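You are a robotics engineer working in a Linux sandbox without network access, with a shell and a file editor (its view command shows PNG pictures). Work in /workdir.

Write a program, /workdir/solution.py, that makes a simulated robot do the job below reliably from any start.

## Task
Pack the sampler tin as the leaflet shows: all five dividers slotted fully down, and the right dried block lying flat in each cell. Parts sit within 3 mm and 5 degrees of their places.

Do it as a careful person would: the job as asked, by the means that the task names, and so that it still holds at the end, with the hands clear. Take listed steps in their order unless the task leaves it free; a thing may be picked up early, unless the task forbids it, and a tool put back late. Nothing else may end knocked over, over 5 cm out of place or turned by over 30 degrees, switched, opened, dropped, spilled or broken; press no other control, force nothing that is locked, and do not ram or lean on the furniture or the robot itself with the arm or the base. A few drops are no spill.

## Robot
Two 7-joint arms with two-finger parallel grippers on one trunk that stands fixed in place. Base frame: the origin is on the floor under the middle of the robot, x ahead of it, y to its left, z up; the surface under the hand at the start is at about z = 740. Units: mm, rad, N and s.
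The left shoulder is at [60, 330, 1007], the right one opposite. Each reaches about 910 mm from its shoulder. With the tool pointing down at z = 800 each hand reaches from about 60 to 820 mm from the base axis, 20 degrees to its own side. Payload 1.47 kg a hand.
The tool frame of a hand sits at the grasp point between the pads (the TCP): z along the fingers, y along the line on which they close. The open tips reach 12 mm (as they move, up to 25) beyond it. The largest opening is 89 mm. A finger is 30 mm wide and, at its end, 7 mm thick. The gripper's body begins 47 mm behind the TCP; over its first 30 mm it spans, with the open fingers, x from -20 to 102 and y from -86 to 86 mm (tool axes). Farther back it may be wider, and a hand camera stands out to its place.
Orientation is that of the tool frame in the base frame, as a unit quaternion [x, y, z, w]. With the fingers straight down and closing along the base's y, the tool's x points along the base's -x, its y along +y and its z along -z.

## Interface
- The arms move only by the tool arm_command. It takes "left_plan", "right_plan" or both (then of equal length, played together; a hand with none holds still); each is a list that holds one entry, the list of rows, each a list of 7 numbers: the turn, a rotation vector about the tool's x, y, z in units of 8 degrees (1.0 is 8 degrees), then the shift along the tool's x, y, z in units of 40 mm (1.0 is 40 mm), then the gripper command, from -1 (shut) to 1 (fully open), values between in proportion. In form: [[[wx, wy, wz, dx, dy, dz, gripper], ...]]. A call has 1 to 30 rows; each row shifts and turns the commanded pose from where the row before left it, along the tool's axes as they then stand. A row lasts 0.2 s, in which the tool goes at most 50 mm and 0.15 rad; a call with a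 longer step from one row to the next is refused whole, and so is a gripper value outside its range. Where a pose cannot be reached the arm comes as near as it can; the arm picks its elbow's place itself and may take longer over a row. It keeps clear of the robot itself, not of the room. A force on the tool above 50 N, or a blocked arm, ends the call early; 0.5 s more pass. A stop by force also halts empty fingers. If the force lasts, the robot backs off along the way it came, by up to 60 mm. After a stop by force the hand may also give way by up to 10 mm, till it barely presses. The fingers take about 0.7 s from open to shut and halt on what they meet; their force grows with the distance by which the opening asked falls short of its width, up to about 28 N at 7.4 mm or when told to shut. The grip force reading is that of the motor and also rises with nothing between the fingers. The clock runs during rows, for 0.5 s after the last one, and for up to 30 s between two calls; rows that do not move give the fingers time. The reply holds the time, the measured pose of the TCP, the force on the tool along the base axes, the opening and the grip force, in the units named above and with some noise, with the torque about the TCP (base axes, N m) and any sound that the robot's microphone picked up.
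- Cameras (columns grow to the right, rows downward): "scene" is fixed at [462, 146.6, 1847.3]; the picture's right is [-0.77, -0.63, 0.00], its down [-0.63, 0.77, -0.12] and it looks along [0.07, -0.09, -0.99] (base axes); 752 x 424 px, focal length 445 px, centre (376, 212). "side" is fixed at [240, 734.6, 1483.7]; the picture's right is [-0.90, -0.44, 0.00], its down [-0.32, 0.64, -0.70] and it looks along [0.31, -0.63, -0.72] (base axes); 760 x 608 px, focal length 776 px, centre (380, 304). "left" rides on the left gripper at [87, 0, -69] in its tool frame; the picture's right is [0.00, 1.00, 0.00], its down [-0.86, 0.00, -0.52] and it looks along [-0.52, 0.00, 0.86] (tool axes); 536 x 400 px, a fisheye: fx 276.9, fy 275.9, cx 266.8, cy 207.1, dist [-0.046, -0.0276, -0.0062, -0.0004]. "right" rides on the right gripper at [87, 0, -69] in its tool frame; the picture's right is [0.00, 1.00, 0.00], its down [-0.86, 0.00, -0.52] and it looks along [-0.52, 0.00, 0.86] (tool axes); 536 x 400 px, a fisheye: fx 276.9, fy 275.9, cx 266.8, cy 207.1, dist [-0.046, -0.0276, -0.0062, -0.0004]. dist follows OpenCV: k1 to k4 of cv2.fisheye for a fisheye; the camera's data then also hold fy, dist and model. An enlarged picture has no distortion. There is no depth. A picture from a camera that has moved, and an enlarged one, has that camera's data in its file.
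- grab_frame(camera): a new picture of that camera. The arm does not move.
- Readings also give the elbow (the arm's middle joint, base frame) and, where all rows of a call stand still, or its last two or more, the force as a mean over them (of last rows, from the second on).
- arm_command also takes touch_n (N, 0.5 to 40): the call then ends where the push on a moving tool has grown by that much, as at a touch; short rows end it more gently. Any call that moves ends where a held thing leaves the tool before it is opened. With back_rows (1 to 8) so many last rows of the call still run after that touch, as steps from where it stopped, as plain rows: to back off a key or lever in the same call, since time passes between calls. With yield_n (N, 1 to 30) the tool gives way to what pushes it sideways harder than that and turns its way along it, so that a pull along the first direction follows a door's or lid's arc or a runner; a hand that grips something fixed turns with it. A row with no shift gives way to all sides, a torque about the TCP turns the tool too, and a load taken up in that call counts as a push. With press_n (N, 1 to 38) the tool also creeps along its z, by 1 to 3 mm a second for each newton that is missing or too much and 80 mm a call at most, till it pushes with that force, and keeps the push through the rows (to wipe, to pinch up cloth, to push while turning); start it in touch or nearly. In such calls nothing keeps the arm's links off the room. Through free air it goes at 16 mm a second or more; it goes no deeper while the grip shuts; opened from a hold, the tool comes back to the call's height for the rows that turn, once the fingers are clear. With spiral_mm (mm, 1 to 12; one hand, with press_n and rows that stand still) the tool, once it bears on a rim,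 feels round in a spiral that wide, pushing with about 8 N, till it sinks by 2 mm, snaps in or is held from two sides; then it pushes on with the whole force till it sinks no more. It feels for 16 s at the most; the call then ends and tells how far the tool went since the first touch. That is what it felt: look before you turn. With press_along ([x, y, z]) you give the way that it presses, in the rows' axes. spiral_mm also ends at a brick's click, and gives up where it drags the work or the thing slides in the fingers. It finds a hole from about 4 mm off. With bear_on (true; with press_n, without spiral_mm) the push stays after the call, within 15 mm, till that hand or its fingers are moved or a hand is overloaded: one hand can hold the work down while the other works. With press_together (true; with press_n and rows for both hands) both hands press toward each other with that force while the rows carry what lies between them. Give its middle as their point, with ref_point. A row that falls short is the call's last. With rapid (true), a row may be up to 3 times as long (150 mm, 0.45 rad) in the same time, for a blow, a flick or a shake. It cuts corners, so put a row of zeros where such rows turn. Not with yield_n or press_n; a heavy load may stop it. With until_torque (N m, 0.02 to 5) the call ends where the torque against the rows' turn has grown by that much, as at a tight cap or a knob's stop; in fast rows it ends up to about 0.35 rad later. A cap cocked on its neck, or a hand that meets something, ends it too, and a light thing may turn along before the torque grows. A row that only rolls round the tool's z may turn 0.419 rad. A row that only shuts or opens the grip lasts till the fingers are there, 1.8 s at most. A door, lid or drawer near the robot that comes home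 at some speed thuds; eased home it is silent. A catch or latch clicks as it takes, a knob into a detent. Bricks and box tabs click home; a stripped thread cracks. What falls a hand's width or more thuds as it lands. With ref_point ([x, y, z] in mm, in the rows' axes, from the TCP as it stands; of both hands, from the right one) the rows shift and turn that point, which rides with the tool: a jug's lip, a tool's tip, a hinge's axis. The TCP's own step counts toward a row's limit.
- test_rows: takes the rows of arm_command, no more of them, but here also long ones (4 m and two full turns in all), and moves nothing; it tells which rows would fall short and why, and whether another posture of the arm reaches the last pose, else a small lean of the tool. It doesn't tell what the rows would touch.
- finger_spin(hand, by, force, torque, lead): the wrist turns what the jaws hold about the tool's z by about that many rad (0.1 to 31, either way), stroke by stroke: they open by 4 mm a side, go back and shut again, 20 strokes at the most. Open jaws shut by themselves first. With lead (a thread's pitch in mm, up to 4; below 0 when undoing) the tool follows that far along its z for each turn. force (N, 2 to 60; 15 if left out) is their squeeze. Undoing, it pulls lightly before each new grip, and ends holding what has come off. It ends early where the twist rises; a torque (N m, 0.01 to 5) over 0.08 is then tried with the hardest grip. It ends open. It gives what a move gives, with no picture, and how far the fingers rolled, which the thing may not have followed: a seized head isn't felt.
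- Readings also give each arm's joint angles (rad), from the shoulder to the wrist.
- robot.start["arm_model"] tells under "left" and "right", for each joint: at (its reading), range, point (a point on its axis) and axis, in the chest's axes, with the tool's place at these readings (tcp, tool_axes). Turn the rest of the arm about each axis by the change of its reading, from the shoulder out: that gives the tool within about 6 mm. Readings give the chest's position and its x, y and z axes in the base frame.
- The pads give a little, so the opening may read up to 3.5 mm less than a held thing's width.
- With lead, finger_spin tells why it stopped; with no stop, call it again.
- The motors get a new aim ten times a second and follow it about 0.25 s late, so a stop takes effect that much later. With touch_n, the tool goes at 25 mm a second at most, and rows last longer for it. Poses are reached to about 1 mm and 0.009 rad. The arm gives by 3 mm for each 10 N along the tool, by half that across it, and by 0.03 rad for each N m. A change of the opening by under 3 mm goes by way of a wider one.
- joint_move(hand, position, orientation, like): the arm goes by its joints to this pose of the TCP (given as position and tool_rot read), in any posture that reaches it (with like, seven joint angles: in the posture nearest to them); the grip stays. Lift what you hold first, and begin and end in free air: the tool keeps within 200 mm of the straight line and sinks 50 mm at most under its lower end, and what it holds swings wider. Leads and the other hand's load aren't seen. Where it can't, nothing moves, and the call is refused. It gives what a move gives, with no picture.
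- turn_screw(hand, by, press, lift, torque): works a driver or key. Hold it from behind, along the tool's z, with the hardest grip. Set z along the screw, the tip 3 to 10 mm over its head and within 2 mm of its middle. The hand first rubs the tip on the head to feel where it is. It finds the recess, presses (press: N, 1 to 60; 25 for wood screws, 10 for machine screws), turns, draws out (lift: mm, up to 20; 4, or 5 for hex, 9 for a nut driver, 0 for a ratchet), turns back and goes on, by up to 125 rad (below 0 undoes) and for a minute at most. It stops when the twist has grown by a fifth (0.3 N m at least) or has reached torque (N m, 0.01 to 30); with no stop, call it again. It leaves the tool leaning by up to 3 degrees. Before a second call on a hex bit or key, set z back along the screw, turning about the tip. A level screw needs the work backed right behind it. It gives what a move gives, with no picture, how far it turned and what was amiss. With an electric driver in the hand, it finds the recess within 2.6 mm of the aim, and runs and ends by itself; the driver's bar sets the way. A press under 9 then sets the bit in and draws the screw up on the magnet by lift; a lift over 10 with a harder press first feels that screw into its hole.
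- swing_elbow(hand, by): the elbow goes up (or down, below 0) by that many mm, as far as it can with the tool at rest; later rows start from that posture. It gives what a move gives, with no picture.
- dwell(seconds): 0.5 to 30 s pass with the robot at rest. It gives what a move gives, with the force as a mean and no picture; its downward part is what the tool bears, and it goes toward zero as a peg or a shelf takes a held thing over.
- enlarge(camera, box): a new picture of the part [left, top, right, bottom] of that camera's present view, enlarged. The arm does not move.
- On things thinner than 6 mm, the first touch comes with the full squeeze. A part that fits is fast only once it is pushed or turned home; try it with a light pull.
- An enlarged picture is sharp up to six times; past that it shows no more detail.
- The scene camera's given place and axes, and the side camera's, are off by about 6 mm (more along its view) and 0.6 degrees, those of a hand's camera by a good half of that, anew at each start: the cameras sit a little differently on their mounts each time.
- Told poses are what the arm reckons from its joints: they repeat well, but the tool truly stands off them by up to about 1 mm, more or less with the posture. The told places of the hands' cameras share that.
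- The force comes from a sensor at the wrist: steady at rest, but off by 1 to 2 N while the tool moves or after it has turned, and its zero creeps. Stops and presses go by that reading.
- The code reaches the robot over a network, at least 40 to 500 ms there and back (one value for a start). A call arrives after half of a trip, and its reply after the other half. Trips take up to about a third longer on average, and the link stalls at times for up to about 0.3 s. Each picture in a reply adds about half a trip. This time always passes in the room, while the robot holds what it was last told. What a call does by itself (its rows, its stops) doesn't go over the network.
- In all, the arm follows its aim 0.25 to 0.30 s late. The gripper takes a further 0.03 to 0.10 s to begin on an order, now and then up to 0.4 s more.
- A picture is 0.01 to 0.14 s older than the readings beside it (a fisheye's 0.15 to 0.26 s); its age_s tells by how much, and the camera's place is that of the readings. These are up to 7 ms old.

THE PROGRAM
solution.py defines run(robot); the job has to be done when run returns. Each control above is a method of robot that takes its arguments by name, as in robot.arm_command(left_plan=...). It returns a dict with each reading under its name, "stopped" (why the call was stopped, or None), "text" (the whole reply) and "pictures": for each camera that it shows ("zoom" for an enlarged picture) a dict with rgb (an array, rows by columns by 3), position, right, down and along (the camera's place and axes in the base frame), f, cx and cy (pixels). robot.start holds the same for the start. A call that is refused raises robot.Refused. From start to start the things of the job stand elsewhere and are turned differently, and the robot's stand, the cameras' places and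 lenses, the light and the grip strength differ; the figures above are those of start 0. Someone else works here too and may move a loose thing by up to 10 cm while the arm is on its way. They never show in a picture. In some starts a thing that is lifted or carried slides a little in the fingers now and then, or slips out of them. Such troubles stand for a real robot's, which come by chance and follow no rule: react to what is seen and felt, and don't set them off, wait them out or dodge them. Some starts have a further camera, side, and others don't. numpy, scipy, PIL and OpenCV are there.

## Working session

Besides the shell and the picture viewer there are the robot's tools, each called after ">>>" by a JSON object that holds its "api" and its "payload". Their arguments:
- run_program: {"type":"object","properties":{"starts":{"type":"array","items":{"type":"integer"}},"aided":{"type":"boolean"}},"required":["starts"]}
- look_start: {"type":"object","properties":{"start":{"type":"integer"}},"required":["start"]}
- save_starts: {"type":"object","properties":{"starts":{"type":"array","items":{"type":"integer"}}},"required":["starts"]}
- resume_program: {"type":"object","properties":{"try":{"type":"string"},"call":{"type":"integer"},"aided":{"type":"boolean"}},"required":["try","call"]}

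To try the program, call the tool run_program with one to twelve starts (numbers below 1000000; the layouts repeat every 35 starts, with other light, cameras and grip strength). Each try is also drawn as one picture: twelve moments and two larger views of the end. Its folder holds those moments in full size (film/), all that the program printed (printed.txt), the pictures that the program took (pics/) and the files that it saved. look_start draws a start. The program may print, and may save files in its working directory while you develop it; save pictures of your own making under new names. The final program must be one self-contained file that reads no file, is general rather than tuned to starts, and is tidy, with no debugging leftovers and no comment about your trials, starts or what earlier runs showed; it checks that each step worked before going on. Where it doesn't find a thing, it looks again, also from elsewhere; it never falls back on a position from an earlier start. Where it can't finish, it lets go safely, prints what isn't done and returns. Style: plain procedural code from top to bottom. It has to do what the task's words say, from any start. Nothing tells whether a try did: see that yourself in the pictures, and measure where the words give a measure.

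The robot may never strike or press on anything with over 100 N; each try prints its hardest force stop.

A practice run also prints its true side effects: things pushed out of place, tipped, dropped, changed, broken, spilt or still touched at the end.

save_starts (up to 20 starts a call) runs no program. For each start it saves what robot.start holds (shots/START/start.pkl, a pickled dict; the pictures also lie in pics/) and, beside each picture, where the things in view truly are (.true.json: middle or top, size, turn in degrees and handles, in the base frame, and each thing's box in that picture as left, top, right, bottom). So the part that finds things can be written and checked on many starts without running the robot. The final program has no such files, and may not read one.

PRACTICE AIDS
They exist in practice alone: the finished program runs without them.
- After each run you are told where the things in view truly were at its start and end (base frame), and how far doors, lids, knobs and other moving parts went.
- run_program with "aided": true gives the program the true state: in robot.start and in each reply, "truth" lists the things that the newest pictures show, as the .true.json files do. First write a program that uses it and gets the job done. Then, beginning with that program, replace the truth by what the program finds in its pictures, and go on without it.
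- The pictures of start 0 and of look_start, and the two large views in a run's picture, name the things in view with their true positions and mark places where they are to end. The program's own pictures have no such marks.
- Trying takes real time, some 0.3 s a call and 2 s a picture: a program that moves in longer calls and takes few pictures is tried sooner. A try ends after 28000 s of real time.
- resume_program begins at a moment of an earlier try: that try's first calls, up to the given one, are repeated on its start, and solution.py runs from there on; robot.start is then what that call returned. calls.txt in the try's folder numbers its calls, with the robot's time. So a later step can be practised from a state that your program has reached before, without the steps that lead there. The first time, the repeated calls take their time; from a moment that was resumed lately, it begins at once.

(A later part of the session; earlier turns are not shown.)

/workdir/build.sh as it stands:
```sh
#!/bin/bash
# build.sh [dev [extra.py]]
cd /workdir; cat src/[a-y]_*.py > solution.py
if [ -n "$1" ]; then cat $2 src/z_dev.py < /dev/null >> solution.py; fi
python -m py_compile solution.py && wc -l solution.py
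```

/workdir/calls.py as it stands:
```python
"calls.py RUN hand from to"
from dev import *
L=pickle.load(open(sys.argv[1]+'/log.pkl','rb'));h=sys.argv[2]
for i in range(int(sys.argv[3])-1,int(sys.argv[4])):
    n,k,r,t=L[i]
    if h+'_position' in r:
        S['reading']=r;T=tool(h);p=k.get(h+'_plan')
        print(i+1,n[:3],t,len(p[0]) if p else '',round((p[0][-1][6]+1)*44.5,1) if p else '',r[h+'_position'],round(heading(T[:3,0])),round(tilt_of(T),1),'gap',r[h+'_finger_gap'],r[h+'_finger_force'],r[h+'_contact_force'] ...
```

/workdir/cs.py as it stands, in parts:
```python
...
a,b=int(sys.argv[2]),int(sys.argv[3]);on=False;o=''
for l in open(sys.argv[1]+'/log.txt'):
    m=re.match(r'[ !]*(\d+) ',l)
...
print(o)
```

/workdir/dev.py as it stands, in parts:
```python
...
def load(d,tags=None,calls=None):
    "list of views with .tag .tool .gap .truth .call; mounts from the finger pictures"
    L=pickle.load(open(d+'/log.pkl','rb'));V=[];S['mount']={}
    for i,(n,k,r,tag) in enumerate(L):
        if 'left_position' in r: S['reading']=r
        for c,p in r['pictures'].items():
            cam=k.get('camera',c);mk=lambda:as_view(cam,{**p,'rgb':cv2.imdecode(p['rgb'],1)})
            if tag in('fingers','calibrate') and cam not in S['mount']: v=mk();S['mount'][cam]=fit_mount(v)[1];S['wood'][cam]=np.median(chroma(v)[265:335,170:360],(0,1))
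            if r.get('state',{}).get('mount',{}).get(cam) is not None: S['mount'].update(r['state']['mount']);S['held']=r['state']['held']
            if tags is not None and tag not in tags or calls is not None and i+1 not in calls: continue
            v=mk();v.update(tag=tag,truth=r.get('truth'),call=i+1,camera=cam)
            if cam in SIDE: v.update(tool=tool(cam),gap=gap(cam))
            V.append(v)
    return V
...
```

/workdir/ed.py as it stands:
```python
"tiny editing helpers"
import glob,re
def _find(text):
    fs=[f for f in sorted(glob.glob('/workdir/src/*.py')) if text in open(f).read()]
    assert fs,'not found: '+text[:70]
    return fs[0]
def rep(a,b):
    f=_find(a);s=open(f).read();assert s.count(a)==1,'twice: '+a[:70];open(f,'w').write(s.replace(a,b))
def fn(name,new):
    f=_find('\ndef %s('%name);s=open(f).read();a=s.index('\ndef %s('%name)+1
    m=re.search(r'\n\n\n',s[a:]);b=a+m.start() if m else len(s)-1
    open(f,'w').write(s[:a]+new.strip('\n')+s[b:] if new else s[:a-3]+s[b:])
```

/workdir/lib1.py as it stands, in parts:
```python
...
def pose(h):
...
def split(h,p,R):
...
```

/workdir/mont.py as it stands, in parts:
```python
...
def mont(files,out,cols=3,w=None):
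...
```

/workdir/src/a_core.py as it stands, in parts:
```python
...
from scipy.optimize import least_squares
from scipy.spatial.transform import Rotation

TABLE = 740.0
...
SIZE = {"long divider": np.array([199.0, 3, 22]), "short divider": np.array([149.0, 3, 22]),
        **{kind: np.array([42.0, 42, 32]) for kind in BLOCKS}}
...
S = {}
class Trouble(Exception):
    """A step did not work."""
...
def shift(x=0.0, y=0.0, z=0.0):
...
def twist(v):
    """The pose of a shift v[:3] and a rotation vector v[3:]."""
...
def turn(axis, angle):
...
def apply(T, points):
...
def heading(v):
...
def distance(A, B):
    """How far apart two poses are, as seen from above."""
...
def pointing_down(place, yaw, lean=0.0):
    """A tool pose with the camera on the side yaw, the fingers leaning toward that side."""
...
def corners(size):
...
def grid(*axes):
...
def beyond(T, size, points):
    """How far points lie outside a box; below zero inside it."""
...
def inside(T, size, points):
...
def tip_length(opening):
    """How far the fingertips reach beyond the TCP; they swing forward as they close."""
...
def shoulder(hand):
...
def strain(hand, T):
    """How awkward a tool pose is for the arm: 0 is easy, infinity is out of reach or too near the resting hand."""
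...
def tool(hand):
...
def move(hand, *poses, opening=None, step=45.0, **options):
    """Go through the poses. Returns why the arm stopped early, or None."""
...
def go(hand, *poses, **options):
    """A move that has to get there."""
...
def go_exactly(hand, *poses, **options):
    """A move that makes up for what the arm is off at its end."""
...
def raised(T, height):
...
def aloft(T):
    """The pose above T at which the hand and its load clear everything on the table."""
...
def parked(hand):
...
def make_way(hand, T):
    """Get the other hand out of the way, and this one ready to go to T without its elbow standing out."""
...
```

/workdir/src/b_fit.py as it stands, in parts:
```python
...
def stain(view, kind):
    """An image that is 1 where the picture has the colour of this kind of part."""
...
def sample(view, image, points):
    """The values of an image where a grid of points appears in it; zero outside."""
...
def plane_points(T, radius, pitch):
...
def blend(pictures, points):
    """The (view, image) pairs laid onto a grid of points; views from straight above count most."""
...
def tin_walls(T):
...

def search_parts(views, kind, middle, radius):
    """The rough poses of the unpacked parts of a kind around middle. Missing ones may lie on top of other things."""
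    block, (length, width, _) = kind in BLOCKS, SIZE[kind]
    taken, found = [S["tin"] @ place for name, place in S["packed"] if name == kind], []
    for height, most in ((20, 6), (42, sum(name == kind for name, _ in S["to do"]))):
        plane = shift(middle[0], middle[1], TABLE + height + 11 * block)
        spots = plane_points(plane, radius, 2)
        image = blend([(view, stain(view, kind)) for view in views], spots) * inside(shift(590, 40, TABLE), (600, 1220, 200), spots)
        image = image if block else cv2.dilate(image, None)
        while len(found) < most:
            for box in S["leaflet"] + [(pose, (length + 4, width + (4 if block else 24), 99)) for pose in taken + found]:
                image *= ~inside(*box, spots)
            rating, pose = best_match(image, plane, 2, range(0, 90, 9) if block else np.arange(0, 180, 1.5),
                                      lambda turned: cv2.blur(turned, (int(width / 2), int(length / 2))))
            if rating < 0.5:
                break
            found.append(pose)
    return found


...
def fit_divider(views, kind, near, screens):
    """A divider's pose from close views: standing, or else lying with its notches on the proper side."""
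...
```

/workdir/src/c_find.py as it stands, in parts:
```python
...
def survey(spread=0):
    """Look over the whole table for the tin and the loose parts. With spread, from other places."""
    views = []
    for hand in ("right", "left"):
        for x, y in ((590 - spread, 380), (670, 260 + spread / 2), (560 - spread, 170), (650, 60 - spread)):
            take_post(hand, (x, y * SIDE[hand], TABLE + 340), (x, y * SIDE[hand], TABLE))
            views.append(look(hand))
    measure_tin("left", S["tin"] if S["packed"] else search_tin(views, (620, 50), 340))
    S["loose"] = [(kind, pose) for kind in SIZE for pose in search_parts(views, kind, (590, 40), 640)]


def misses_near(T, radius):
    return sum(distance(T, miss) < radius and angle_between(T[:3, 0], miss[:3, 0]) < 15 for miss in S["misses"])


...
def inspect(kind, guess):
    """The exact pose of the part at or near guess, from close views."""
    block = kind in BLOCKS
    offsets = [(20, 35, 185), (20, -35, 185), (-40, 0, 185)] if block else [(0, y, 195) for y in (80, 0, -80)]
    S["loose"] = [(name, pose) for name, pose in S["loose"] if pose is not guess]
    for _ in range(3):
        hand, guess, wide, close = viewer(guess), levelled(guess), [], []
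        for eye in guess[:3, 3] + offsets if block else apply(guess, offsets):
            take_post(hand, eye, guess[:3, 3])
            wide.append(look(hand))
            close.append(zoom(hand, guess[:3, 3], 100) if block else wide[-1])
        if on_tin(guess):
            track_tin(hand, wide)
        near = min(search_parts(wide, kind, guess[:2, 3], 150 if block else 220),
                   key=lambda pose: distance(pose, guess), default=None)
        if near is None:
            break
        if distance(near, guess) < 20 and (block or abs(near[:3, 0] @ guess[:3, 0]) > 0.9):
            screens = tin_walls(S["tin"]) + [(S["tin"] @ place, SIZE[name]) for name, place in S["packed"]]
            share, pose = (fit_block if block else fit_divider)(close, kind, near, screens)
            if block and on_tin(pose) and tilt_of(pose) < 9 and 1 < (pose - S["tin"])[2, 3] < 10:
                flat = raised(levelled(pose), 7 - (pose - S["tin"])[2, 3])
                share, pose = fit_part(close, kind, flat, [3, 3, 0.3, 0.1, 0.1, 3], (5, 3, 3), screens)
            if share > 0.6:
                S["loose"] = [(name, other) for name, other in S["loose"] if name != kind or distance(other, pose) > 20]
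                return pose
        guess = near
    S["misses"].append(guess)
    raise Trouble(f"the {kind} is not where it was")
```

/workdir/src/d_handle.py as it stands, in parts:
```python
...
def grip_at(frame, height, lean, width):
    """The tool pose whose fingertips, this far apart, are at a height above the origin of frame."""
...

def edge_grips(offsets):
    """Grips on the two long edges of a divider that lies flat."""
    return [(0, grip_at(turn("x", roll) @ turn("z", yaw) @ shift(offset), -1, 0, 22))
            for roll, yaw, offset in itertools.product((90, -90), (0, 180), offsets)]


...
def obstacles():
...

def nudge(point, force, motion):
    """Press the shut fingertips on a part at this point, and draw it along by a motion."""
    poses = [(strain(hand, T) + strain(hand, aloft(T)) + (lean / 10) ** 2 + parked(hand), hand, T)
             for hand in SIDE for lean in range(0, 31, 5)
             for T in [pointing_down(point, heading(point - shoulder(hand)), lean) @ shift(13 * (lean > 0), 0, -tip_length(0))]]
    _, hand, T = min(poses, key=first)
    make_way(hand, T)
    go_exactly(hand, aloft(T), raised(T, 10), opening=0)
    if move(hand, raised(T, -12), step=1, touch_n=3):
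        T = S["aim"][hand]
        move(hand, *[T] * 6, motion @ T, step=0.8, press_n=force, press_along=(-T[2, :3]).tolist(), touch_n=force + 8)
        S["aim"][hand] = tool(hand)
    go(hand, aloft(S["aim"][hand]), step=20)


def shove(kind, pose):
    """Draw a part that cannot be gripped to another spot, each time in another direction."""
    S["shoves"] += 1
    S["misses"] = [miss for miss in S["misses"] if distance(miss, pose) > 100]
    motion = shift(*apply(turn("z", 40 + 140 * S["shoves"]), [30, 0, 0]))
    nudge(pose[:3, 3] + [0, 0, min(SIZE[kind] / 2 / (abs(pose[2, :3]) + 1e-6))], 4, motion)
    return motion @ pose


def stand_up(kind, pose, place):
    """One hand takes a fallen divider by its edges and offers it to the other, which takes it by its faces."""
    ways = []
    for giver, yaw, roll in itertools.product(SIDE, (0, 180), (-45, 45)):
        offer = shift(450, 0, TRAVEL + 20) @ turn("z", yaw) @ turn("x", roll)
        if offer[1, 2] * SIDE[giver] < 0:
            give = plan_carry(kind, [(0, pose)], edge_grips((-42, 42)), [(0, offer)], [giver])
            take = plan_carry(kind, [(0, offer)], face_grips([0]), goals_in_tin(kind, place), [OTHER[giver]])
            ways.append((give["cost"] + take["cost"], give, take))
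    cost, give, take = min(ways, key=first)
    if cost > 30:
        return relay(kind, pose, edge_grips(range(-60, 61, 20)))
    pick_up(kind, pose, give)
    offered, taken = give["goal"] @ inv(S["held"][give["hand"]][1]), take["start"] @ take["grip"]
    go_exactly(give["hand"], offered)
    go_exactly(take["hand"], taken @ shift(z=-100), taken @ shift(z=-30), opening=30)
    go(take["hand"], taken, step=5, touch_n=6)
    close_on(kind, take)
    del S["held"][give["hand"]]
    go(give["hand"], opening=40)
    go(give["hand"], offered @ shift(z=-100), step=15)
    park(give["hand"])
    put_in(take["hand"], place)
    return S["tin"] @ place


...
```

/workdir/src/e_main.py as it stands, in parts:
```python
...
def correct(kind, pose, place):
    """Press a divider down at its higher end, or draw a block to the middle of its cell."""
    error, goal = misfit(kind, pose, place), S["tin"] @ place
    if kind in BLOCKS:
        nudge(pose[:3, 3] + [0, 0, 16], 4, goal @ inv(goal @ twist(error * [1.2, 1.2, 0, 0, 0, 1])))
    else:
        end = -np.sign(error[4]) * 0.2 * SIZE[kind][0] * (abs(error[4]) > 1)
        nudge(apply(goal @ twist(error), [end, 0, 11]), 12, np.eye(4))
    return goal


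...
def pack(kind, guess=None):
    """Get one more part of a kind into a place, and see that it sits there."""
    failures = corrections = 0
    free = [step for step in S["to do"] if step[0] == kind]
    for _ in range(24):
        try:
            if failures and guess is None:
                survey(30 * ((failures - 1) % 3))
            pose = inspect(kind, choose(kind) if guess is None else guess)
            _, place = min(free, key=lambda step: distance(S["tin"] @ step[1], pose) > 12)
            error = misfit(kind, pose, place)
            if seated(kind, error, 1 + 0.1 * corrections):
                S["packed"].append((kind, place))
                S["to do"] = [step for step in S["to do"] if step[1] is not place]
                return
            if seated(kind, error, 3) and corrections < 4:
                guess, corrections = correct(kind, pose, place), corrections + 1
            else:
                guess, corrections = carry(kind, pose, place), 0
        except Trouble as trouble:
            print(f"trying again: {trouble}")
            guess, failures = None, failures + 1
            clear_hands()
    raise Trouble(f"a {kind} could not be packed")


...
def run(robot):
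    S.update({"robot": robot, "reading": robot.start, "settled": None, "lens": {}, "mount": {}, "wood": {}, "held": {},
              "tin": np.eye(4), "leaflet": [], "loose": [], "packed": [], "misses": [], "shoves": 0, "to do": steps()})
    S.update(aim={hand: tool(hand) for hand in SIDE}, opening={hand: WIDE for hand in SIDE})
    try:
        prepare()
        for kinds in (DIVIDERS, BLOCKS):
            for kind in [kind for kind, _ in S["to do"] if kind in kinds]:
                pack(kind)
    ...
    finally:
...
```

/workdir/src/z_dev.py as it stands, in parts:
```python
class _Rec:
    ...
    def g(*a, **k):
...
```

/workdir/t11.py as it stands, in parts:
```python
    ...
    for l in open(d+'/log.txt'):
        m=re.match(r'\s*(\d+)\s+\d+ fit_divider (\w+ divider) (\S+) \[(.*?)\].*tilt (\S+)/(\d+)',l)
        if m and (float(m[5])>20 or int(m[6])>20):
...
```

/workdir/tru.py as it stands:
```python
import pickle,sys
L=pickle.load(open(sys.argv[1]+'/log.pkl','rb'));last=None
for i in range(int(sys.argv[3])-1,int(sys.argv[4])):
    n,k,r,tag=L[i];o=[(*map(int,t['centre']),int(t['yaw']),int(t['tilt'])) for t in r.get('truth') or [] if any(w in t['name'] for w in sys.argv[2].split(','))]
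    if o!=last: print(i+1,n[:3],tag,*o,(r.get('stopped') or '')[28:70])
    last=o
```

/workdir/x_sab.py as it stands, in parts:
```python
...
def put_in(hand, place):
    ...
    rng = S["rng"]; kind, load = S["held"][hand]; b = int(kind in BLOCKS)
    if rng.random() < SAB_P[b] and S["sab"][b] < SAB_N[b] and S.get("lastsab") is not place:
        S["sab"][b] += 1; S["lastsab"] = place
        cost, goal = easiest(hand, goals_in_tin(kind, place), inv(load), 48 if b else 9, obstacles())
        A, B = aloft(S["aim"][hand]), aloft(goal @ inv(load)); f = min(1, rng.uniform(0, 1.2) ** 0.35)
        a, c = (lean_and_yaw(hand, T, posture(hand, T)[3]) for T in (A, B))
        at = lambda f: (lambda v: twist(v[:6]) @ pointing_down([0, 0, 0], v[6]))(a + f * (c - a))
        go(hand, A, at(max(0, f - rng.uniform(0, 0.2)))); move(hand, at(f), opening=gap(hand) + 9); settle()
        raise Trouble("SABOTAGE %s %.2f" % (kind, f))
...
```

View /workdir/v/b.png

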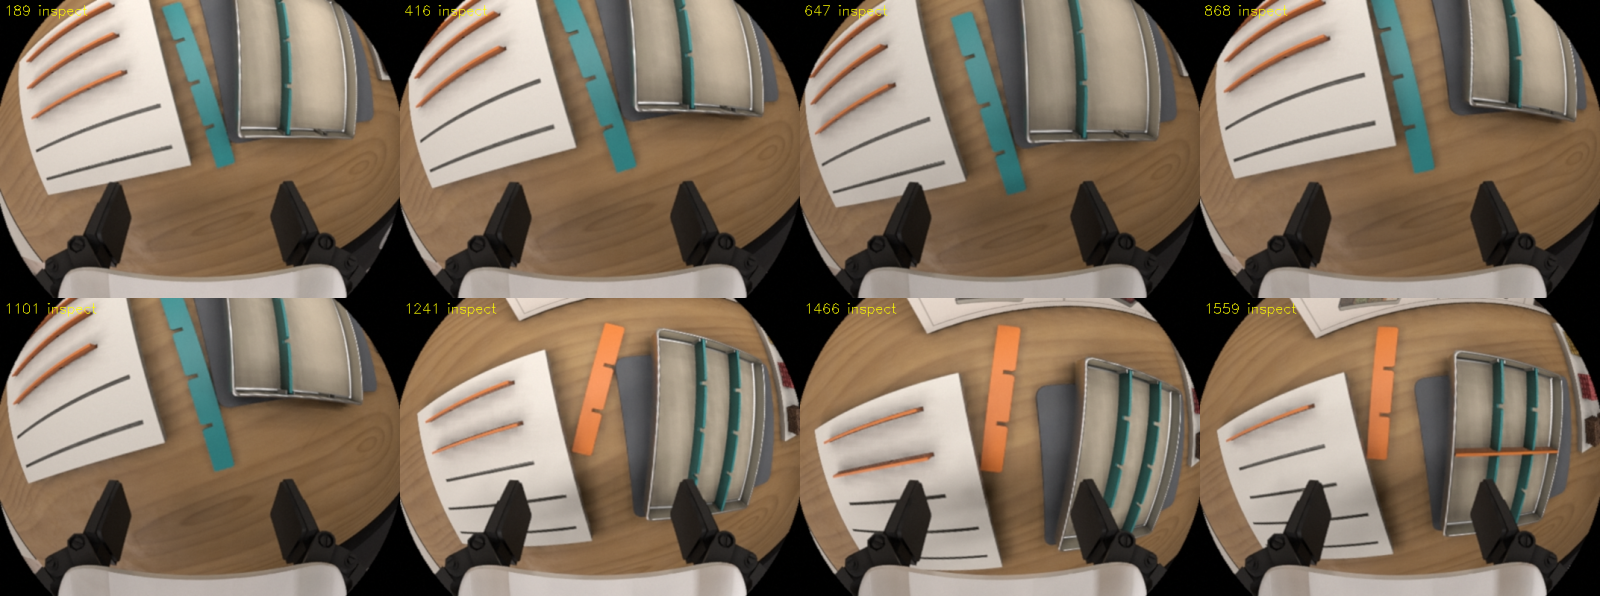

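```bash
cd /workdir && cat > e5.py <<'EOF'
from ed import *
rep('from scipy.spatial.transform import Rotation','from scipy.spatial import KDTree\nfrom scipy.spatial.transform import Rotation')
rep('''def misses_near(''','''def room_around(kind, pose):
    """A function that tells how far points are from the mat, the rack and all else that rises beside a part on the table."""
    spots = plane_points(shift(*pose[:2, 3], TABLE), 340, 2)
    bare = np.max([sample(view, stain(view, "wood") * view["clear"], spots) for view in S["views"]], axis=0) > 0.5
    bare |= (beyond(pose, SIZE[kind], spots) < 2) | (apply(pose, corners(SIZE[kind]))[:, 2].min() > TABLE + 2.5)
    tree = KDTree(spots[~ndimage.binary_closing(bare & on_table(spots), iterations=2)][:, :2])
    return lambda points: tree.query(points[..., :2])[0]


def misses_near(''')
rep('''def search_parts(''','''def on_table(points):
    return inside(shift(590, 40, TABLE), (600, 1220, 200), points)


def search_parts(''')
rep("spots) * inside(shift(590, 40, TABLE), (600, 1220, 200), spots)","spots) * on_table(spots)")
rep('''    S["loose"] = [(kind, pose) for kind in SIZE''','''    S["views"] = views
    S["loose"] = [(kind, pose) for kind in SIZE''')
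rep('''            if share > 0.6:
                S["loose"]''','''            if share > 0.6:
                S["views"][8:] = wide
                S["loose"]''')
fn('shove','''
def shove(kind, pose):
    """Draw a part that cannot be gripped along a free lane to where it has more room."""
    room, boxes, ways = room_around(kind, pose), obstacles(), []
    body = apply(pose, grid(*[np.linspace(-0.5, 0.5, count) for count in (15, 3, 3)]).reshape(-1, 3) * SIZE[kind])
    for angle, length in itertools.product(range(0, 360, 10), range(30, 181, 30)):
        way = apply(turn("z", heading(pose[:3, 0]) + angle), [length, 0, 0])
        path = body + np.linspace(0.2, 1, 9)[:, None, None] * way
        free = np.min([room(path)] + [beyond(*box, path) for box in boxes], axis=0)
        goal = shift(*way) @ pose
        cost = 300 * np.mean(free < 1.5) + np.mean(np.maximum(30 - free[-1], 0)) + length / 30 + way[0] / 50
        ways.append((cost + 10 * sum(distance(goal, other) < 35 for other in S["shoves"]), goal))
    _, goal = min(ways, key=first)
    S["shoves"].append(goal)
    S["misses"] = [miss for miss in S["misses"] if distance(miss, pose) > 100]
    nudge(pose[:3, 3] + [0, 0, min(SIZE[kind] / 2 / (abs(pose[2, :3]) + 1e-6))], 4, goal @ inv(pose))
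    return goal
''')
rep('"shoves": 0','"shoves": []')
fn('edge_grips','''
def edge_grips(kind, pose, offsets):
    """Grips on the two long edges of a divider that lies flat, where the fingers have room and have not failed yet."""
    room = room_around(kind, pose)
    grips = [grip_at(turn("x", -90 * np.sign(pose[2, 1])) @ shift(offset) @ turn("z", yaw), -1, 0, 22)
             for offset in offsets for yaw in (0, 180) for spot in [apply(pose, [offset, 0, 0])]
             if spot[2] > TABLE + 5 or room(spot) > 29]
    return [(0, grip) for grip in grips if not misses_near(pose @ grip, 10)]
''')
rep('''    ways = []
    for giver''','''    ways, grips = [], edge_grips(kind, pose, (-42, 42))
    for giver''')
rep('edge_grips((-42, 42))','grips')
rep('edge_grips(range(-60, 61, 20))','edge_grips(kind, pose, range(-60, 61, 20))')
fn('nudge','''
def nudge(point, force, motion):
    """Press the shut fingertips on a part at this point, and draw it along by a motion."""
    poses = [(sum(strain(hand, pose) for pose in (T, aloft(T), motion @ T)) + (lean / 10) ** 2 + parked(hand), hand, T)
             for hand in SIDE for lean in range(0, 41, 5)
             for T in [pointing_down(point, heading(point - shoulder(hand)), lean) @ shift(13 * (lean > 0), 0, -tip_length(0))]]
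    cost, hand, T = min(poses, key=first)
    if cost == np.inf:
        raise Trouble("a part is out of reach")
    make_way(hand, T)
    go_exactly(hand, aloft(T), raised(T, 10), opening=0)
    if move(hand, raised(T, -12), step=1, touch_n=3):
        T = S["aim"][hand]
        move(hand, *[T] * 6, motion @ T, step=0.7 + distance(T, motion @ T) / 50,
             press_n=force, press_along=(-T[2, :3]).tolist(), touch_n=force + 8)
        S["aim"][hand] = tool(hand)
    go(hand, aloft(S["aim"][hand]), step=20)
''')
rep('for _ in range(24):','for _ in range(36):')
EOF
python e5.py; cat > t17.py <<'EOF'
from dev import *
import dev,re
ims=[]
for d,c in (('runs/017_start5',192),('runs/017_start5',925),('runs/017_start5',1244),('runs/017_start6',437),('runs/017_start6',579),('runs/017_start6',1460)):
    l=[l for l in open(d+'/log.txt') if re.match(r'\s*%d\s+\d+ fit_div'%c,l)][0];m=re.match(r'\s*(\d+)\s+\d+ fit_divider (\w+ divider) (\S+) \[(.*?)\]',l)
    A=load(d,['inspect','survey'],range(c-55,c+1));V=A[-3:];kind=m[2];S['views']=A
    L=pickle.load(open(d+'/log.pkl','rb'));st=L[c-1][2]['state'];S.update(tin=st['tin'],packed=st['packed'],loose=st['loose'],leaflet=st['leaflet'],shoves=[]);del L
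    p=np.array(m[4].split(),float);near=min(search_parts(V,kind,p[:2],220),key=lambda T:norm(T[:3,3]-p))
    sh,T=fit_divider(V,kind,near,tin_walls(S["tin"]))
    dev.nudge=lambda *a:0
    t=time.time();G=shove(kind,T);print(c,time.time()-t,(G-T)[:2,3],[round(g[0,3]) for _,g in edge_grips(kind,T,range(-60,61,20))[::2]])
    P=shift(*p[:2],740);sp=plane_points(P,250,1);im=np.uint8(np.dstack([blend([(v,v['rgb'][...,k]) for v in A],sp) for k in (2,1,0)]))
    im[room_around(kind,T)(sp)<1.5]//=np.uint8([1,2,2])
    for Q,col in ((T,(0,255,0)),(G,(0,0,255))): cv2.polylines(im,[cv2.convexHull(np.int32(apply(inv(P)@Q,corners(SIZE[kind]))[:,1::-1]+250))],True,col)
    ims.append(im[::-1,::-1].copy())
mont(ims,'v/a.png',3,420)
EOF
python t17.py
```

```text
192 1.9153976440429688 [-180.     0.1] []
925 2.068157911300659 [-148.84  -18.58] []
1244 1.8165054321289062 [29.42 -5.88] []
437 1.6696500778198242 [-177.6   29.3] [-60, -40, -20, 0]
579 1.7236204147338867 [-179.82   -8.12] []
1460 2.094508171081543 [-179.99    1.87] []
```

View /workdir/v/a.png

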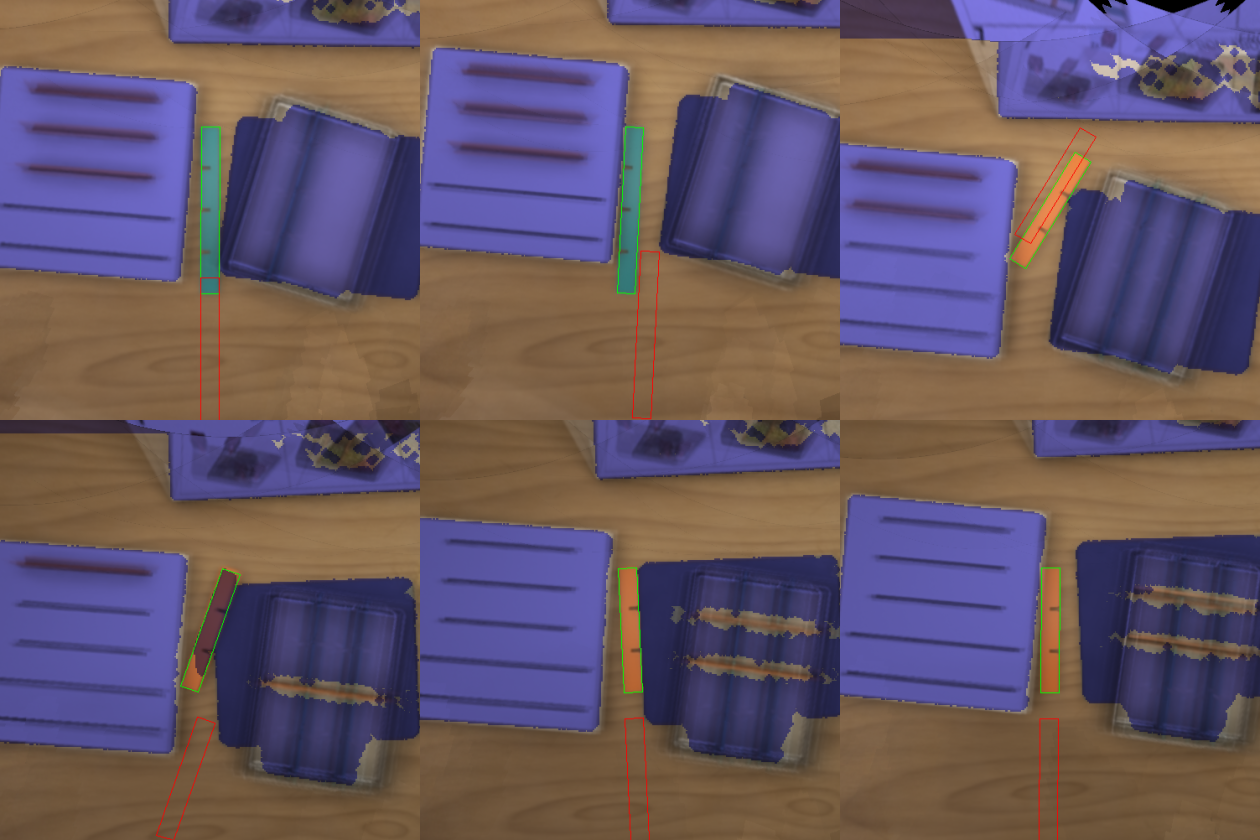

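```bash
cd /workdir && sed -n '530,536p' runs/017_start6/calls.txt | cut -c1-60;  sed -n '1196,1201p' runs/017_start5/calls.txt | cut -c1-60; python mkres.py runs/017_start6 534
```

```text
530 792.1 s arm_command
531 793.6 s arm_command
532 796.9 s arm_command
533 798.3 s arm_command
534 799.5 s dwell
535 800.6 s arm_command
536 801.8 s dwell
1196 2238.8 s arm_command
1197 2243.5 s arm_command
1198 2244.9 s arm_command
1199 2246.4 s dwell
1200 2247.7 s arm_command
1201 2249.2 s dwell
1313 solution.py
```

>>> {"api": "resume_program", "payload": {"try": "017_start6", "call": 534, "aided": true}}

```text
start 6: the program ran to its end; ended at 1033 s after 167 calls; force stops 0; side effects: none; picture: runs/018_start6/film.png
truly, at the start (base frame, mm): sampler tin middle [584.0, 71.0, 758.0], turned 172.0 degrees; long divider middle [546.0, 362.0, 758.0], turned -94.0 degrees; long divider middle [590.0, 358.0, 758.0], turned -94.0 degrees; short divider middle [635.0, 355.0, 758.0], turned -94.0 degrees; short divider middle [680.0, 352.0, 758.0], turned -94.0 degrees; short divider middle [725.0, 348.0, 758.0], turned -94.0 degrees; dried beef block middle [568.0, -128.0, 771.0], turned -83.0 degrees; dried beef block middle [575.0, -200.0, 771.0], turned -83.0 degrees; dried beef block middle [582.0, -272.0, 771.0], turned -88.0 degrees; dried beef block middle [589.0, -343.0, 771.0], turned -83.0 degrees; dried strawberry block middle [642.0, -121.0, 771.0], turned -86.0 degrees; dried strawberry block middle [649.0, -193.0, 771.0], turned -85.0 degrees; dried corn block middle [656.0, -265.0, 771.0], turned -81.0 degrees; dried corn block middle [663.0, -336.0, 771.0], turned -88.0 degrees; dried corn block middle [704.0, -84.0, 771.0],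 turned 71.0 degrees; dried corn block middle [723.0, -186.0, 771.0], turned -88.0 degrees
truly, at the end (base frame, mm): sampler tin middle [586.0, 68.0, 758.0], turned 172.0 degrees; long divider middle [590.0, 93.0, 760.0], turned 172.0 degrees; long divider middle [583.0, 43.0, 760.0], turned 172.0 degrees; short divider middle [586.0, 68.0, 760.0], turned 82.0 degrees; short divider middle [636.0, 62.0, 760.0], turned 82.0 degrees; short divider middle [537.0, 74.0, 760.0], turned 82.0 degrees; dried beef block middle [568.0, -128.0, 771.0], turned -83.0 degrees; dried beef block middle [575.0, -200.0, 771.0], turned -83.0 degrees; dried beef block middle [582.0, -272.0, 771.0], turned -88.0 degrees; dried beef block middle [589.0, -343.0, 771.0], turned -83.0 degrees; dried strawberry block middle [642.0, -121.0, 771.0], turned -86.0 degrees; dried strawberry block middle [649.0, -193.0, 771.0], turned -85.0 degrees; dried corn block middle [656.0, -265.0, 771.0], turned -81.0 degrees; dried corn block middle [663.0, -336.0, 771.0], turned -88.0 degrees; dried corn block middle [704.0, -84.0, 771.0], turned 71.0 degrees; dried corn block middle [723.0, -186.0, 771.0], turned -88.0 degrees
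```

```bash
cd /workdir; python cs.py runs/018* 0 9999; python mkres.py runs/017_start5 1199
```

```text
41 sh 0.94 [630, 211, 742] e[0, 1, 1] t90.0/90 relay shove !nud 766.9
67 sh 0.94 [505, 204, 741] e[0, 0, 0] t90.0/90 PICK r c0.9 l90 o-42 t0 !pic 764.8 close_on 22.1 16.0 close_on 2.7 24.6
116 sh 1.0 [537, 74, 759] e[0, 0, -1] t0.2/0 SEATED short divid review
125 lo 0.89 [589, 93, 760] e[-1, 0, 0] t0.3/0 SEATED long divide
134 lo 0.88 [582, 43, 760] e[-1, 0, 0] t0.3/0 SEATED long divide
143 sh 1.0 [587, 68, 759] e[1, 0, -1] t0.1/0 SEATED short divid
152 sh 1.0 [636, 62, 759] e[0, 0, -1] t0.0/0 SEATED short divid
161 sh 0.98 [537, 75, 759] e[0, 1, -1] t0.1/0 SEATED short divid review
1313 solution.py
```

>>> {"api": "resume_program", "payload": {"try": "017_start5", "call": 1199, "aided": true}}

```text
start 5: the program ran to its end; ended at 3091 s after 454 calls; force stops 0; side effects: none; picture: runs/019_start5/film.png
truly, at the start (base frame, mm): sampler tin middle [607.0, 33.0, 758.0], turned -17.0 degrees; long divider middle [549.0, 304.0, 758.0], turned -95.0 degrees; long divider middle [594.0, 300.0, 758.0], turned -95.0 degrees; short divider middle [639.0, 297.0, 758.0], turned -95.0 degrees; short divider middle [684.0, 293.0, 758.0], turned -95.0 degrees; short divider middle [728.0, 289.0, 758.0], turned -95.0 degrees; dried beef block middle [587.0, -167.0, 771.0], turned -91.0 degrees; dried beef block middle [584.0, -239.0, 771.0], turned -91.0 degrees; dried beef block middle [581.0, -311.0, 771.0], turned -96.0 degrees; dried beef block middle [578.0, -383.0, 771.0], turned -91.0 degrees; dried strawberry block middle [661.0, -170.0, 771.0], turned -94.0 degrees; dried strawberry block middle [658.0, -242.0, 771.0], turned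 -93.0 degrees; dried corn block middle [655.0, -314.0, 771.0], turned -89.0 degrees; dried corn block middle [652.0, -386.0, 771.0], turned -96.0 degrees; dried corn block middle [735.0, -173.0, 771.0], turned -95.0 degrees; dried corn block middle [732.0, -245.0, 771.0], turned -96.0 degrees
truly, at the end (base frame, mm): sampler tin middle [609.0, 27.0, 758.0], turned -18.0 degrees; long divider middle [616.0, 51.0, 760.0], turned 162.0 degrees; long divider middle [601.0, 3.0, 760.0], turned 162.0 degrees; short divider middle [657.0, 11.0, 760.0], turned 72.0 degrees; short divider middle [609.0, 27.0, 760.0], turned 72.0 degrees; short divider middle [561.0, 42.0, 760.0], turned 72.0 degrees; dried beef block middle [587.0, -167.0, 771.0], turned -91.0 degrees; dried beef block middle [584.0, -239.0, 771.0], turned -91.0 degrees; dried beef block middle [581.0, -311.0, 771.0], turned -96.0 degrees; dried beef block middle [578.0, -383.0, 771.0], turned -91.0 degrees; dried strawberry block middle [661.0, -170.0, 771.0], turned -94.0 degrees; dried strawberry block middle [658.0, -242.0, 771.0], turned -93.0 degrees; dried corn block middle [655.0, -314.0, 771.0], turned -89.0 degrees; dried corn block middle [652.0, -386.0, 771.0], turned -96.0 degrees; dried corn block middle [735.0, -173.0, 771.0], turned -95.0 degrees; dried corn block middle [732.0, -245.0, 771.0], turned -96.0 degrees
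```

```bash
cd /workdir; python cs.py runs/019* 0 9999
```

```text
41 sh 0.95 [685, 141, 740] e[-1, 0, -1] t90.0/90 relay shove !nud 766.9
57 sh 0.98 [708, 136, 740] e[-1, -1, -1] t90.0/90 relay PICK l c0.6 l90 o40 t0 !pic 770.1 fingers met someth
109 sh 0.94 [682, 304, 754] e[-1, 0, -4] t0.2/0 PICK l c0.2 l0 o0 t0 close_on 2.9 24.4
141 sh 0.98 [607, 27, 758] e[-2, 0, -2] t0.0/0 SEATED short divid
150 sh 0.96 [707, 136, 740] e[-2, -1, -1] t90.0/90 relay shove !nud 766.7
166 sh 0.95 [682, 142, 740] e[-2, -1, -1] t90.0/90 relay PICK l c0.6 l90 o40 t0 !pic 778.2 fingers met someth
217 sh 0.94 [682, 142, 740] e[-2, -1, -1] t90.0/90 relay PICK l c0.6 l90 o20 t0 !pic 767.2 short divider was 
272 sh 0.95 [682, 142, 740] e[-2, -1, -1] t90.0/90 relay shove !nud 766.7
288 sh 0.97 [705, 137, 740] e[-2, -1, -1] t90.0/90 relay PICK l c0.6 l90 o40 t0 !pic 765.5 close_on 22.1 13.2
315 sh 0.97 [388, -72, 741] e[-1, 0, 0] t90.0/90 PICK r c0.8 l90 o-42 t0 !pic 764.3 close_on 22.1 13.1 close_on 2.9 25.3
364 sh 1.0 [655, 11, 758] e[-2, 0, -2] t0.1/0 SEATED short divid
373 sh 0.93 [726, 301, 755] e[-2, 0, -3] t0.3/0 PICK l c0.2 l0 o0 t0 close_on 2.9 25.1
403 sh 0.98 [560, 42, 758] e[-1, 0, -2] t0.2/0 SEATED short divid review
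412 lo 0.89 [615, 50, 759] e[-1, -1, -1] t0.5/0 SEATED long divide
421 lo 0.91 [600, 2, 759] e[-1, -1, -1] t0.4/0 SEATED long divide
430 sh 0.97 [607, 27, 758] e[-2, 0, -2] t0.0/0 SEATED short divid
439 sh 0.96 [655, 11, 758] e[-2, 0, -2] t0.1/0 SEATED short divid
448 sh 0.99 [560, 42, 758] e[-1, 0, -2] t0.2/0 SEATED short divid review
```

```bash
cd /workdir && sed -i "s#for d,c in .*#for d,c in eval(sys.argv[1]):#; s#range(c-55,c+1));V=A\[-3:\];kind=m\[2\];S\['views'\]=A#range(c-110,c+1));V=A[-3:];kind=m[2];A=[v for v in A if v['tag']=='survey'][-8:]+V;S['views']=A#" t17.py; python t17.py "[('runs/019_start5',c) for c in (41,57,166)]"; python calls.py runs/019_start5 left 168 175 | cut -c1-120
```

```text
168 dwe pick_up   [647.0, 162.5, 788.7] -31 0.6 gap 35.5 0.0 [-0.3, -0.3, -0.1]  
169 arm pick_up 1 36.0 [648.1, 163.3, 789.7] -31 0.3 gap 35.5 0.0 [-0.2, 0.0, -0.2]  
170 dwe pick_up   [648.0, 163.2, 789.5] -31 0.3 gap 35.5 0.0 [-0.1, -0.2, -0.2]  
172 arm pick_up 6 36.0 [647.8, 162.8, 778.2] -31 0.3 gap 35.5 0.2 [-0.2, -0.2, 0.2] stopped in row 6 (left hand): the fo
173 arm let_go 1 42.0 [647.9, 163.0, 778.3] -31 0.1 gap 41.5 0.0 [0.0, 0.0, 0.1]  
174 dwe let_go   [647.9, 162.9, 778.3] -31 0.1 gap 41.5 0.1 [0.1, 0.0, 0.0]  
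175 arm let_go 3 42.0 [647.7, 163.0, 798.3] -31 0.3 gap 41.5 0.1 [-0.2, 0.1, -0.1]  Traceback (most recent call last):
  File "/workdir/t17.py", line 8, in <module>
    p=np.array(m[4].split(),float);near=min(search_parts(V,kind,p[:2],220),key=lambda T:norm(T[:3,3]-p))
                                            ~~~~~~~~~~~~^^^^^^^^^^^^^^^^^^
  File "/workdir/src/b_fit.py", line 231, in search_parts
    image = blend([(view, stain(view, kind)) for view in views], spots) * on_table(spots)
                          ~~~~~^^^^^^^^^^^^
  File "/workdir/src/b_fit.py", line 13, in stain
    tint = chroma(view) - S["wood"][view["camera"]]
                          ~~~~~~~~~^^^^^^^^^^^^^^^^
KeyError: 'left'
```

View /workdir/v/a.png

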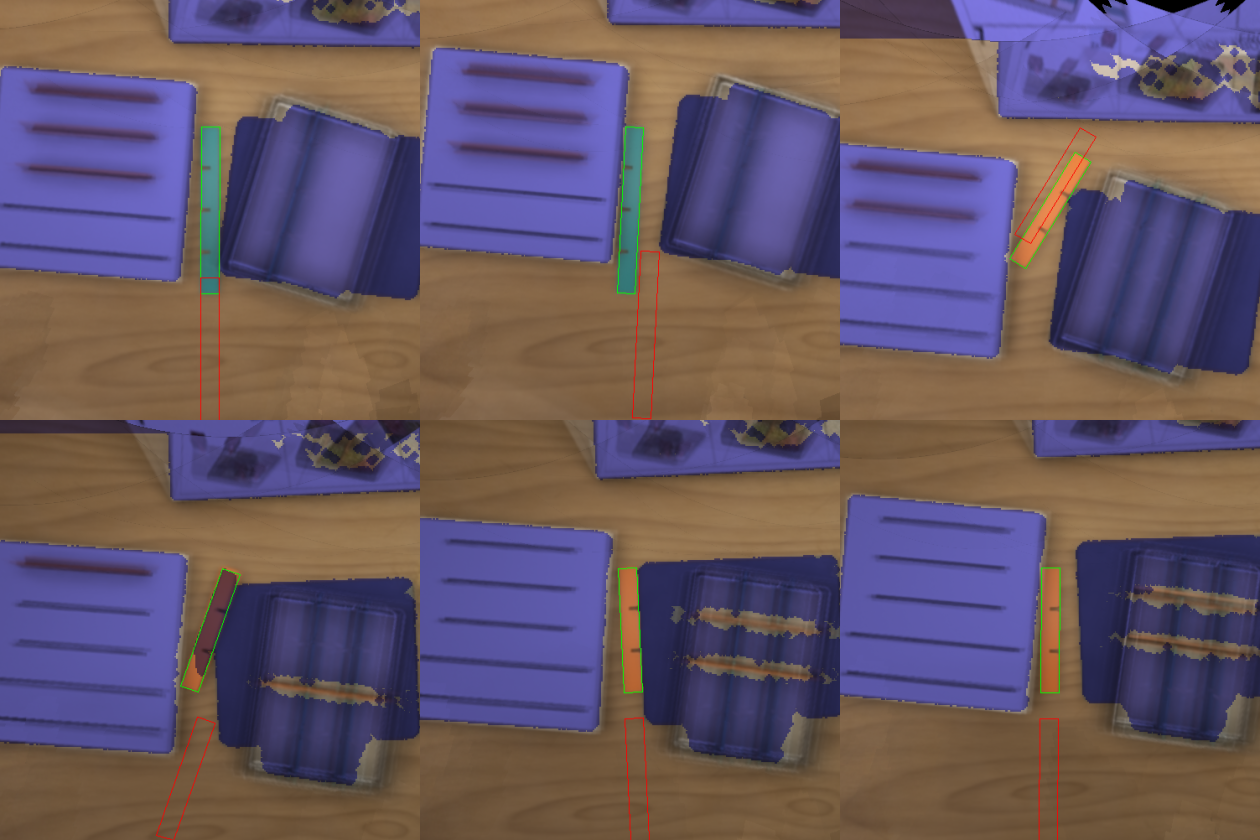

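```bash
cd /workdir && sed -i "s/S\['held'\]=r\['state'\]\['held'\]/S['held']=r['state']['held'];S['wood'].update(r['state']['wood'])/" dev.py; python t17.py "[('runs/019_start5',c) for c in (41,57,166)]"
```

```text
41 1.6130316257476807 [29.42 -5.86] []
57 1.5198431015014648 [-29.42   5.89] [-60, -40, 40]
166 1.295013189315796 [29.44 -5.79] [40]
```

View /workdir/v/a.png

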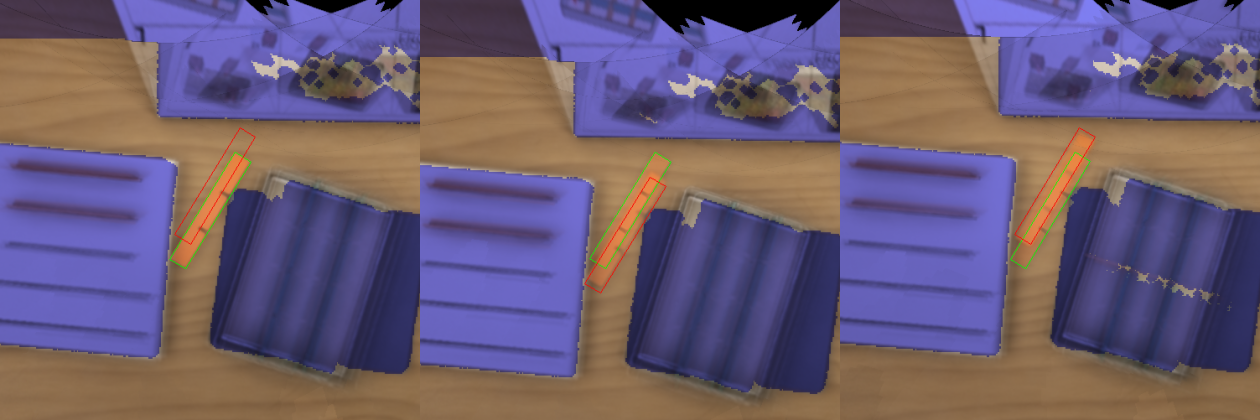

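```bash
cd /workdir && cat > e6.py <<'EOF'
from ed import *
rep('room(spot) > 29','room(spot) > 34')
fn('shove','''
def shove(kind, pose):
    """Draw a part that cannot be gripped by its leading end along a free lane, to where it has more room."""
    room, boxes, ways = room_around(kind, pose), obstacles(), []
    body = grid(*[np.linspace(-0.5, 0.5, count) for count in (15, 3, 3)]).reshape(-1, 3) * SIZE[kind]
    for angle, length in itertools.product(range(5, 360, 10), range(30, 211, 30)):
        way = apply(turn("z", heading(pose[:3, 0]) + angle), [length, 0, 0])
        end = np.sign(way @ pose[:3, 0]) * max(SIZE[kind][0] / 2 - 25, 0)
        path = apply(pose, body) + np.linspace(0.2, 1, 9)[:, None, None] * way
        free = np.min([room(path)] + [beyond(*box, path) for box in boxes], axis=0)
        cost = np.average(150 * np.mean(free < 1.5, axis=0) + np.maximum(30 - free[-1], 0),
                          weights=0.05 + (abs(body[:, 0] - end) < 26))
        goal = shift(*way) @ pose
        ways.append((cost + (length + way[0]) / 40 + 10 * sum(distance(goal, tried) < 35 for tried in S["shoves"]), goal, end))
    _, goal, end = min(ways, key=first)
    S["shoves"] += [pose, goal]
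    S["misses"] = [miss for miss in S["misses"] if distance(miss, pose) > 100]
    nudge(raised(pose @ shift(end), min(SIZE[kind] / 2 / (abs(pose[2, :3]) + 1e-6))), 4, goal @ inv(pose))
    return goal
''')
fn('nudge','''
def nudge(spot, force, motion):
    """Press the shut fingertips on a part at a spot, if possible lined up with it, and draw it along by a motion."""
    point, along, poses = spot[:3, 3], heading(spot[:3, 0]), []
    for hand, lean in itertools.product(SIDE, range(0, 41, 5)):
        for cost, yaw in (0, along), (0, along + 180), (2, heading(point - shoulder(hand))):
            T = pointing_down(point, yaw, lean) @ shift(13 * (lean > 0), 0, -tip_length(0))
            cost += sum(strain(hand, pose) for pose in (T, aloft(T), motion @ T)) + (lean / 10) ** 2 + parked(hand)
            poses.append((cost, hand, T))
    cost, hand, T = min(poses, key=first)
    if cost == np.inf:
        raise Trouble("a part is out of reach")
    make_way(hand, T)
    go_exactly(hand, aloft(T), raised(T, 25), opening=0)
    if move(hand, raised(T, -6), step=1.1, touch_n=3) and tool(hand)[2, 3] < T[2, 3] + 6:
        T = S["aim"][hand]
        move(hand, *[T] * 6, motion @ T, step=0.7 + distance(T, motion @ T) / 60,
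             press_n=force, press_along=(-T[2, :3]).tolist(), touch_n=force + 8)
        S["aim"][hand] = tool(hand)
    go(hand, aloft(S["aim"][hand]), step=20)
''')
rep('nudge(pose[:3, 3] + [0, 0, 16], 4,','nudge(raised(pose, 16), 4,')
rep('nudge(apply(goal @ twist(error), [end, 0, 11]), 12,','nudge(goal @ twist(error) @ shift(end, 0, 11), 12,')
EOF
python e6.py; python t17.py "[('runs/019_start5',c) for c in (41,57)]+[('runs/017_start5',925),('runs/017_start6',1460)]"; python calls.py runs/018_start6 left 45 50 | cut -c1-150;  python calls.py runs/018_start6 right 45 50 | cut -c1-150; python tru.py runs/018_start6 short 45 50
```

```text
41 1.883540391921997 [-178.92   19.66] []
57 1.8968391418457031 [-208.72   23.15] [-60, -40]
925 2.1069746017456055 [-149.9    -5.54] []
1460 1.754410982131958 [-179.47  -13.82] []
45 dwe nudge   [629.4, 210.8, 778.1] -12 0.1 gap 0.0 21.5 [-0.1, 0.1, 0.2]  
46 arm nudge 22 0.0 [629.8, 210.9, 766.9] -12 0.1 gap 0.0 21.9 [-0.3, 0.2, 0.4] stopped in row 13 (left hand): the force on the tool changed by as muc
47 arm nudge 30 0.0 [527.5, 205.4, 766.8] -12 0.2 gap 0.0 21.7 [1.0, 0.4, 3.2]  
48 arm nudge 18 0.0 [452.1, 200.7, 767.2] -12 0.1 gap 0.0 22.2 [0.8, 0.2, 2.7]  
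49 arm nudge 5 0.0 [451.2, 201.1, 864.4] -12 0.1 gap 0.0 20.7 [-0.2, -0.1, 0.1]  
50 arm inspect 3 89.0 [371.6, 291.7, 867.5] -7 4.4 gap 88.8 0.0 [-0.1, 0.2, 0.0]  
45 dwe nudge   [380.4, -370.0, 989.9] 0 0.2 gap 88.4 0.1 [-0.1, 0.1, -0.3]  
46 arm nudge   [380.4, -370.0, 989.9] 0 0.2 gap 88.4 0.1 [-0.2, 0.3, -0.2] stopped in row 13 (left hand): the force on the tool changed by as muc 
47 arm nudge   [380.3, -370.1, 989.9] 0 0.2 gap 88.4 0.1 [-0.3, 0.3, -0.5]  
48 arm nudge   [380.4, -370.0, 989.9] 0 0.2 gap 88.4 0.1 [-0.2, 0.0, -0.2]  
49 arm nudge   [380.4, -370.0, 989.8] 0 0.2 gap 88.4 0.0 [-0.2, 0.1, -0.5]  
50 arm inspect   [380.5, -370.0, 989.9] 0 0.1 gap 88.4 0.0 [-0.3, 0.2, -0.5]  
45 dwe nudge (587, 68, 760, 82, 0) (636, 62, 760, 82, 0) (630, 210, 741, -178, 90) 
47 arm nudge (587, 68, 760, 82, 0) (636, 62, 760, 82, 0) (564, 207, 741, -177, 90) 
48 arm nudge (587, 68, 760, 82, 0) (636, 62, 760, 82, 0) (505, 204, 741, -177, 90) 
```

```bash
cd /workdir && python - <<'EOF'
s=open('x_sab.py').read()
s=s.replace('SAB_P[b] and','{"beef": .1, "pea": .3, "corn": .6, "strawberry": .7}.get(kind, .2) and').replace('(2, 5)','(1, 6)').replace('rng.uniform(0, 1.2) ** 0.35','rng.uniform(0, 1.3) ** 0.25').replace('move(hand, at(f), opening','move(hand, shift(*rng.normal(0, 3, 2)) @ at(f), opening')
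open('x_sabb.py','w').write(s)
EOF
rm -rf runs/*/pics runs/01[0-5]_*/log.pkl; cp -r src src_020; ./build.sh dev x_sabb.py
```

```text
1327 solution.py
```

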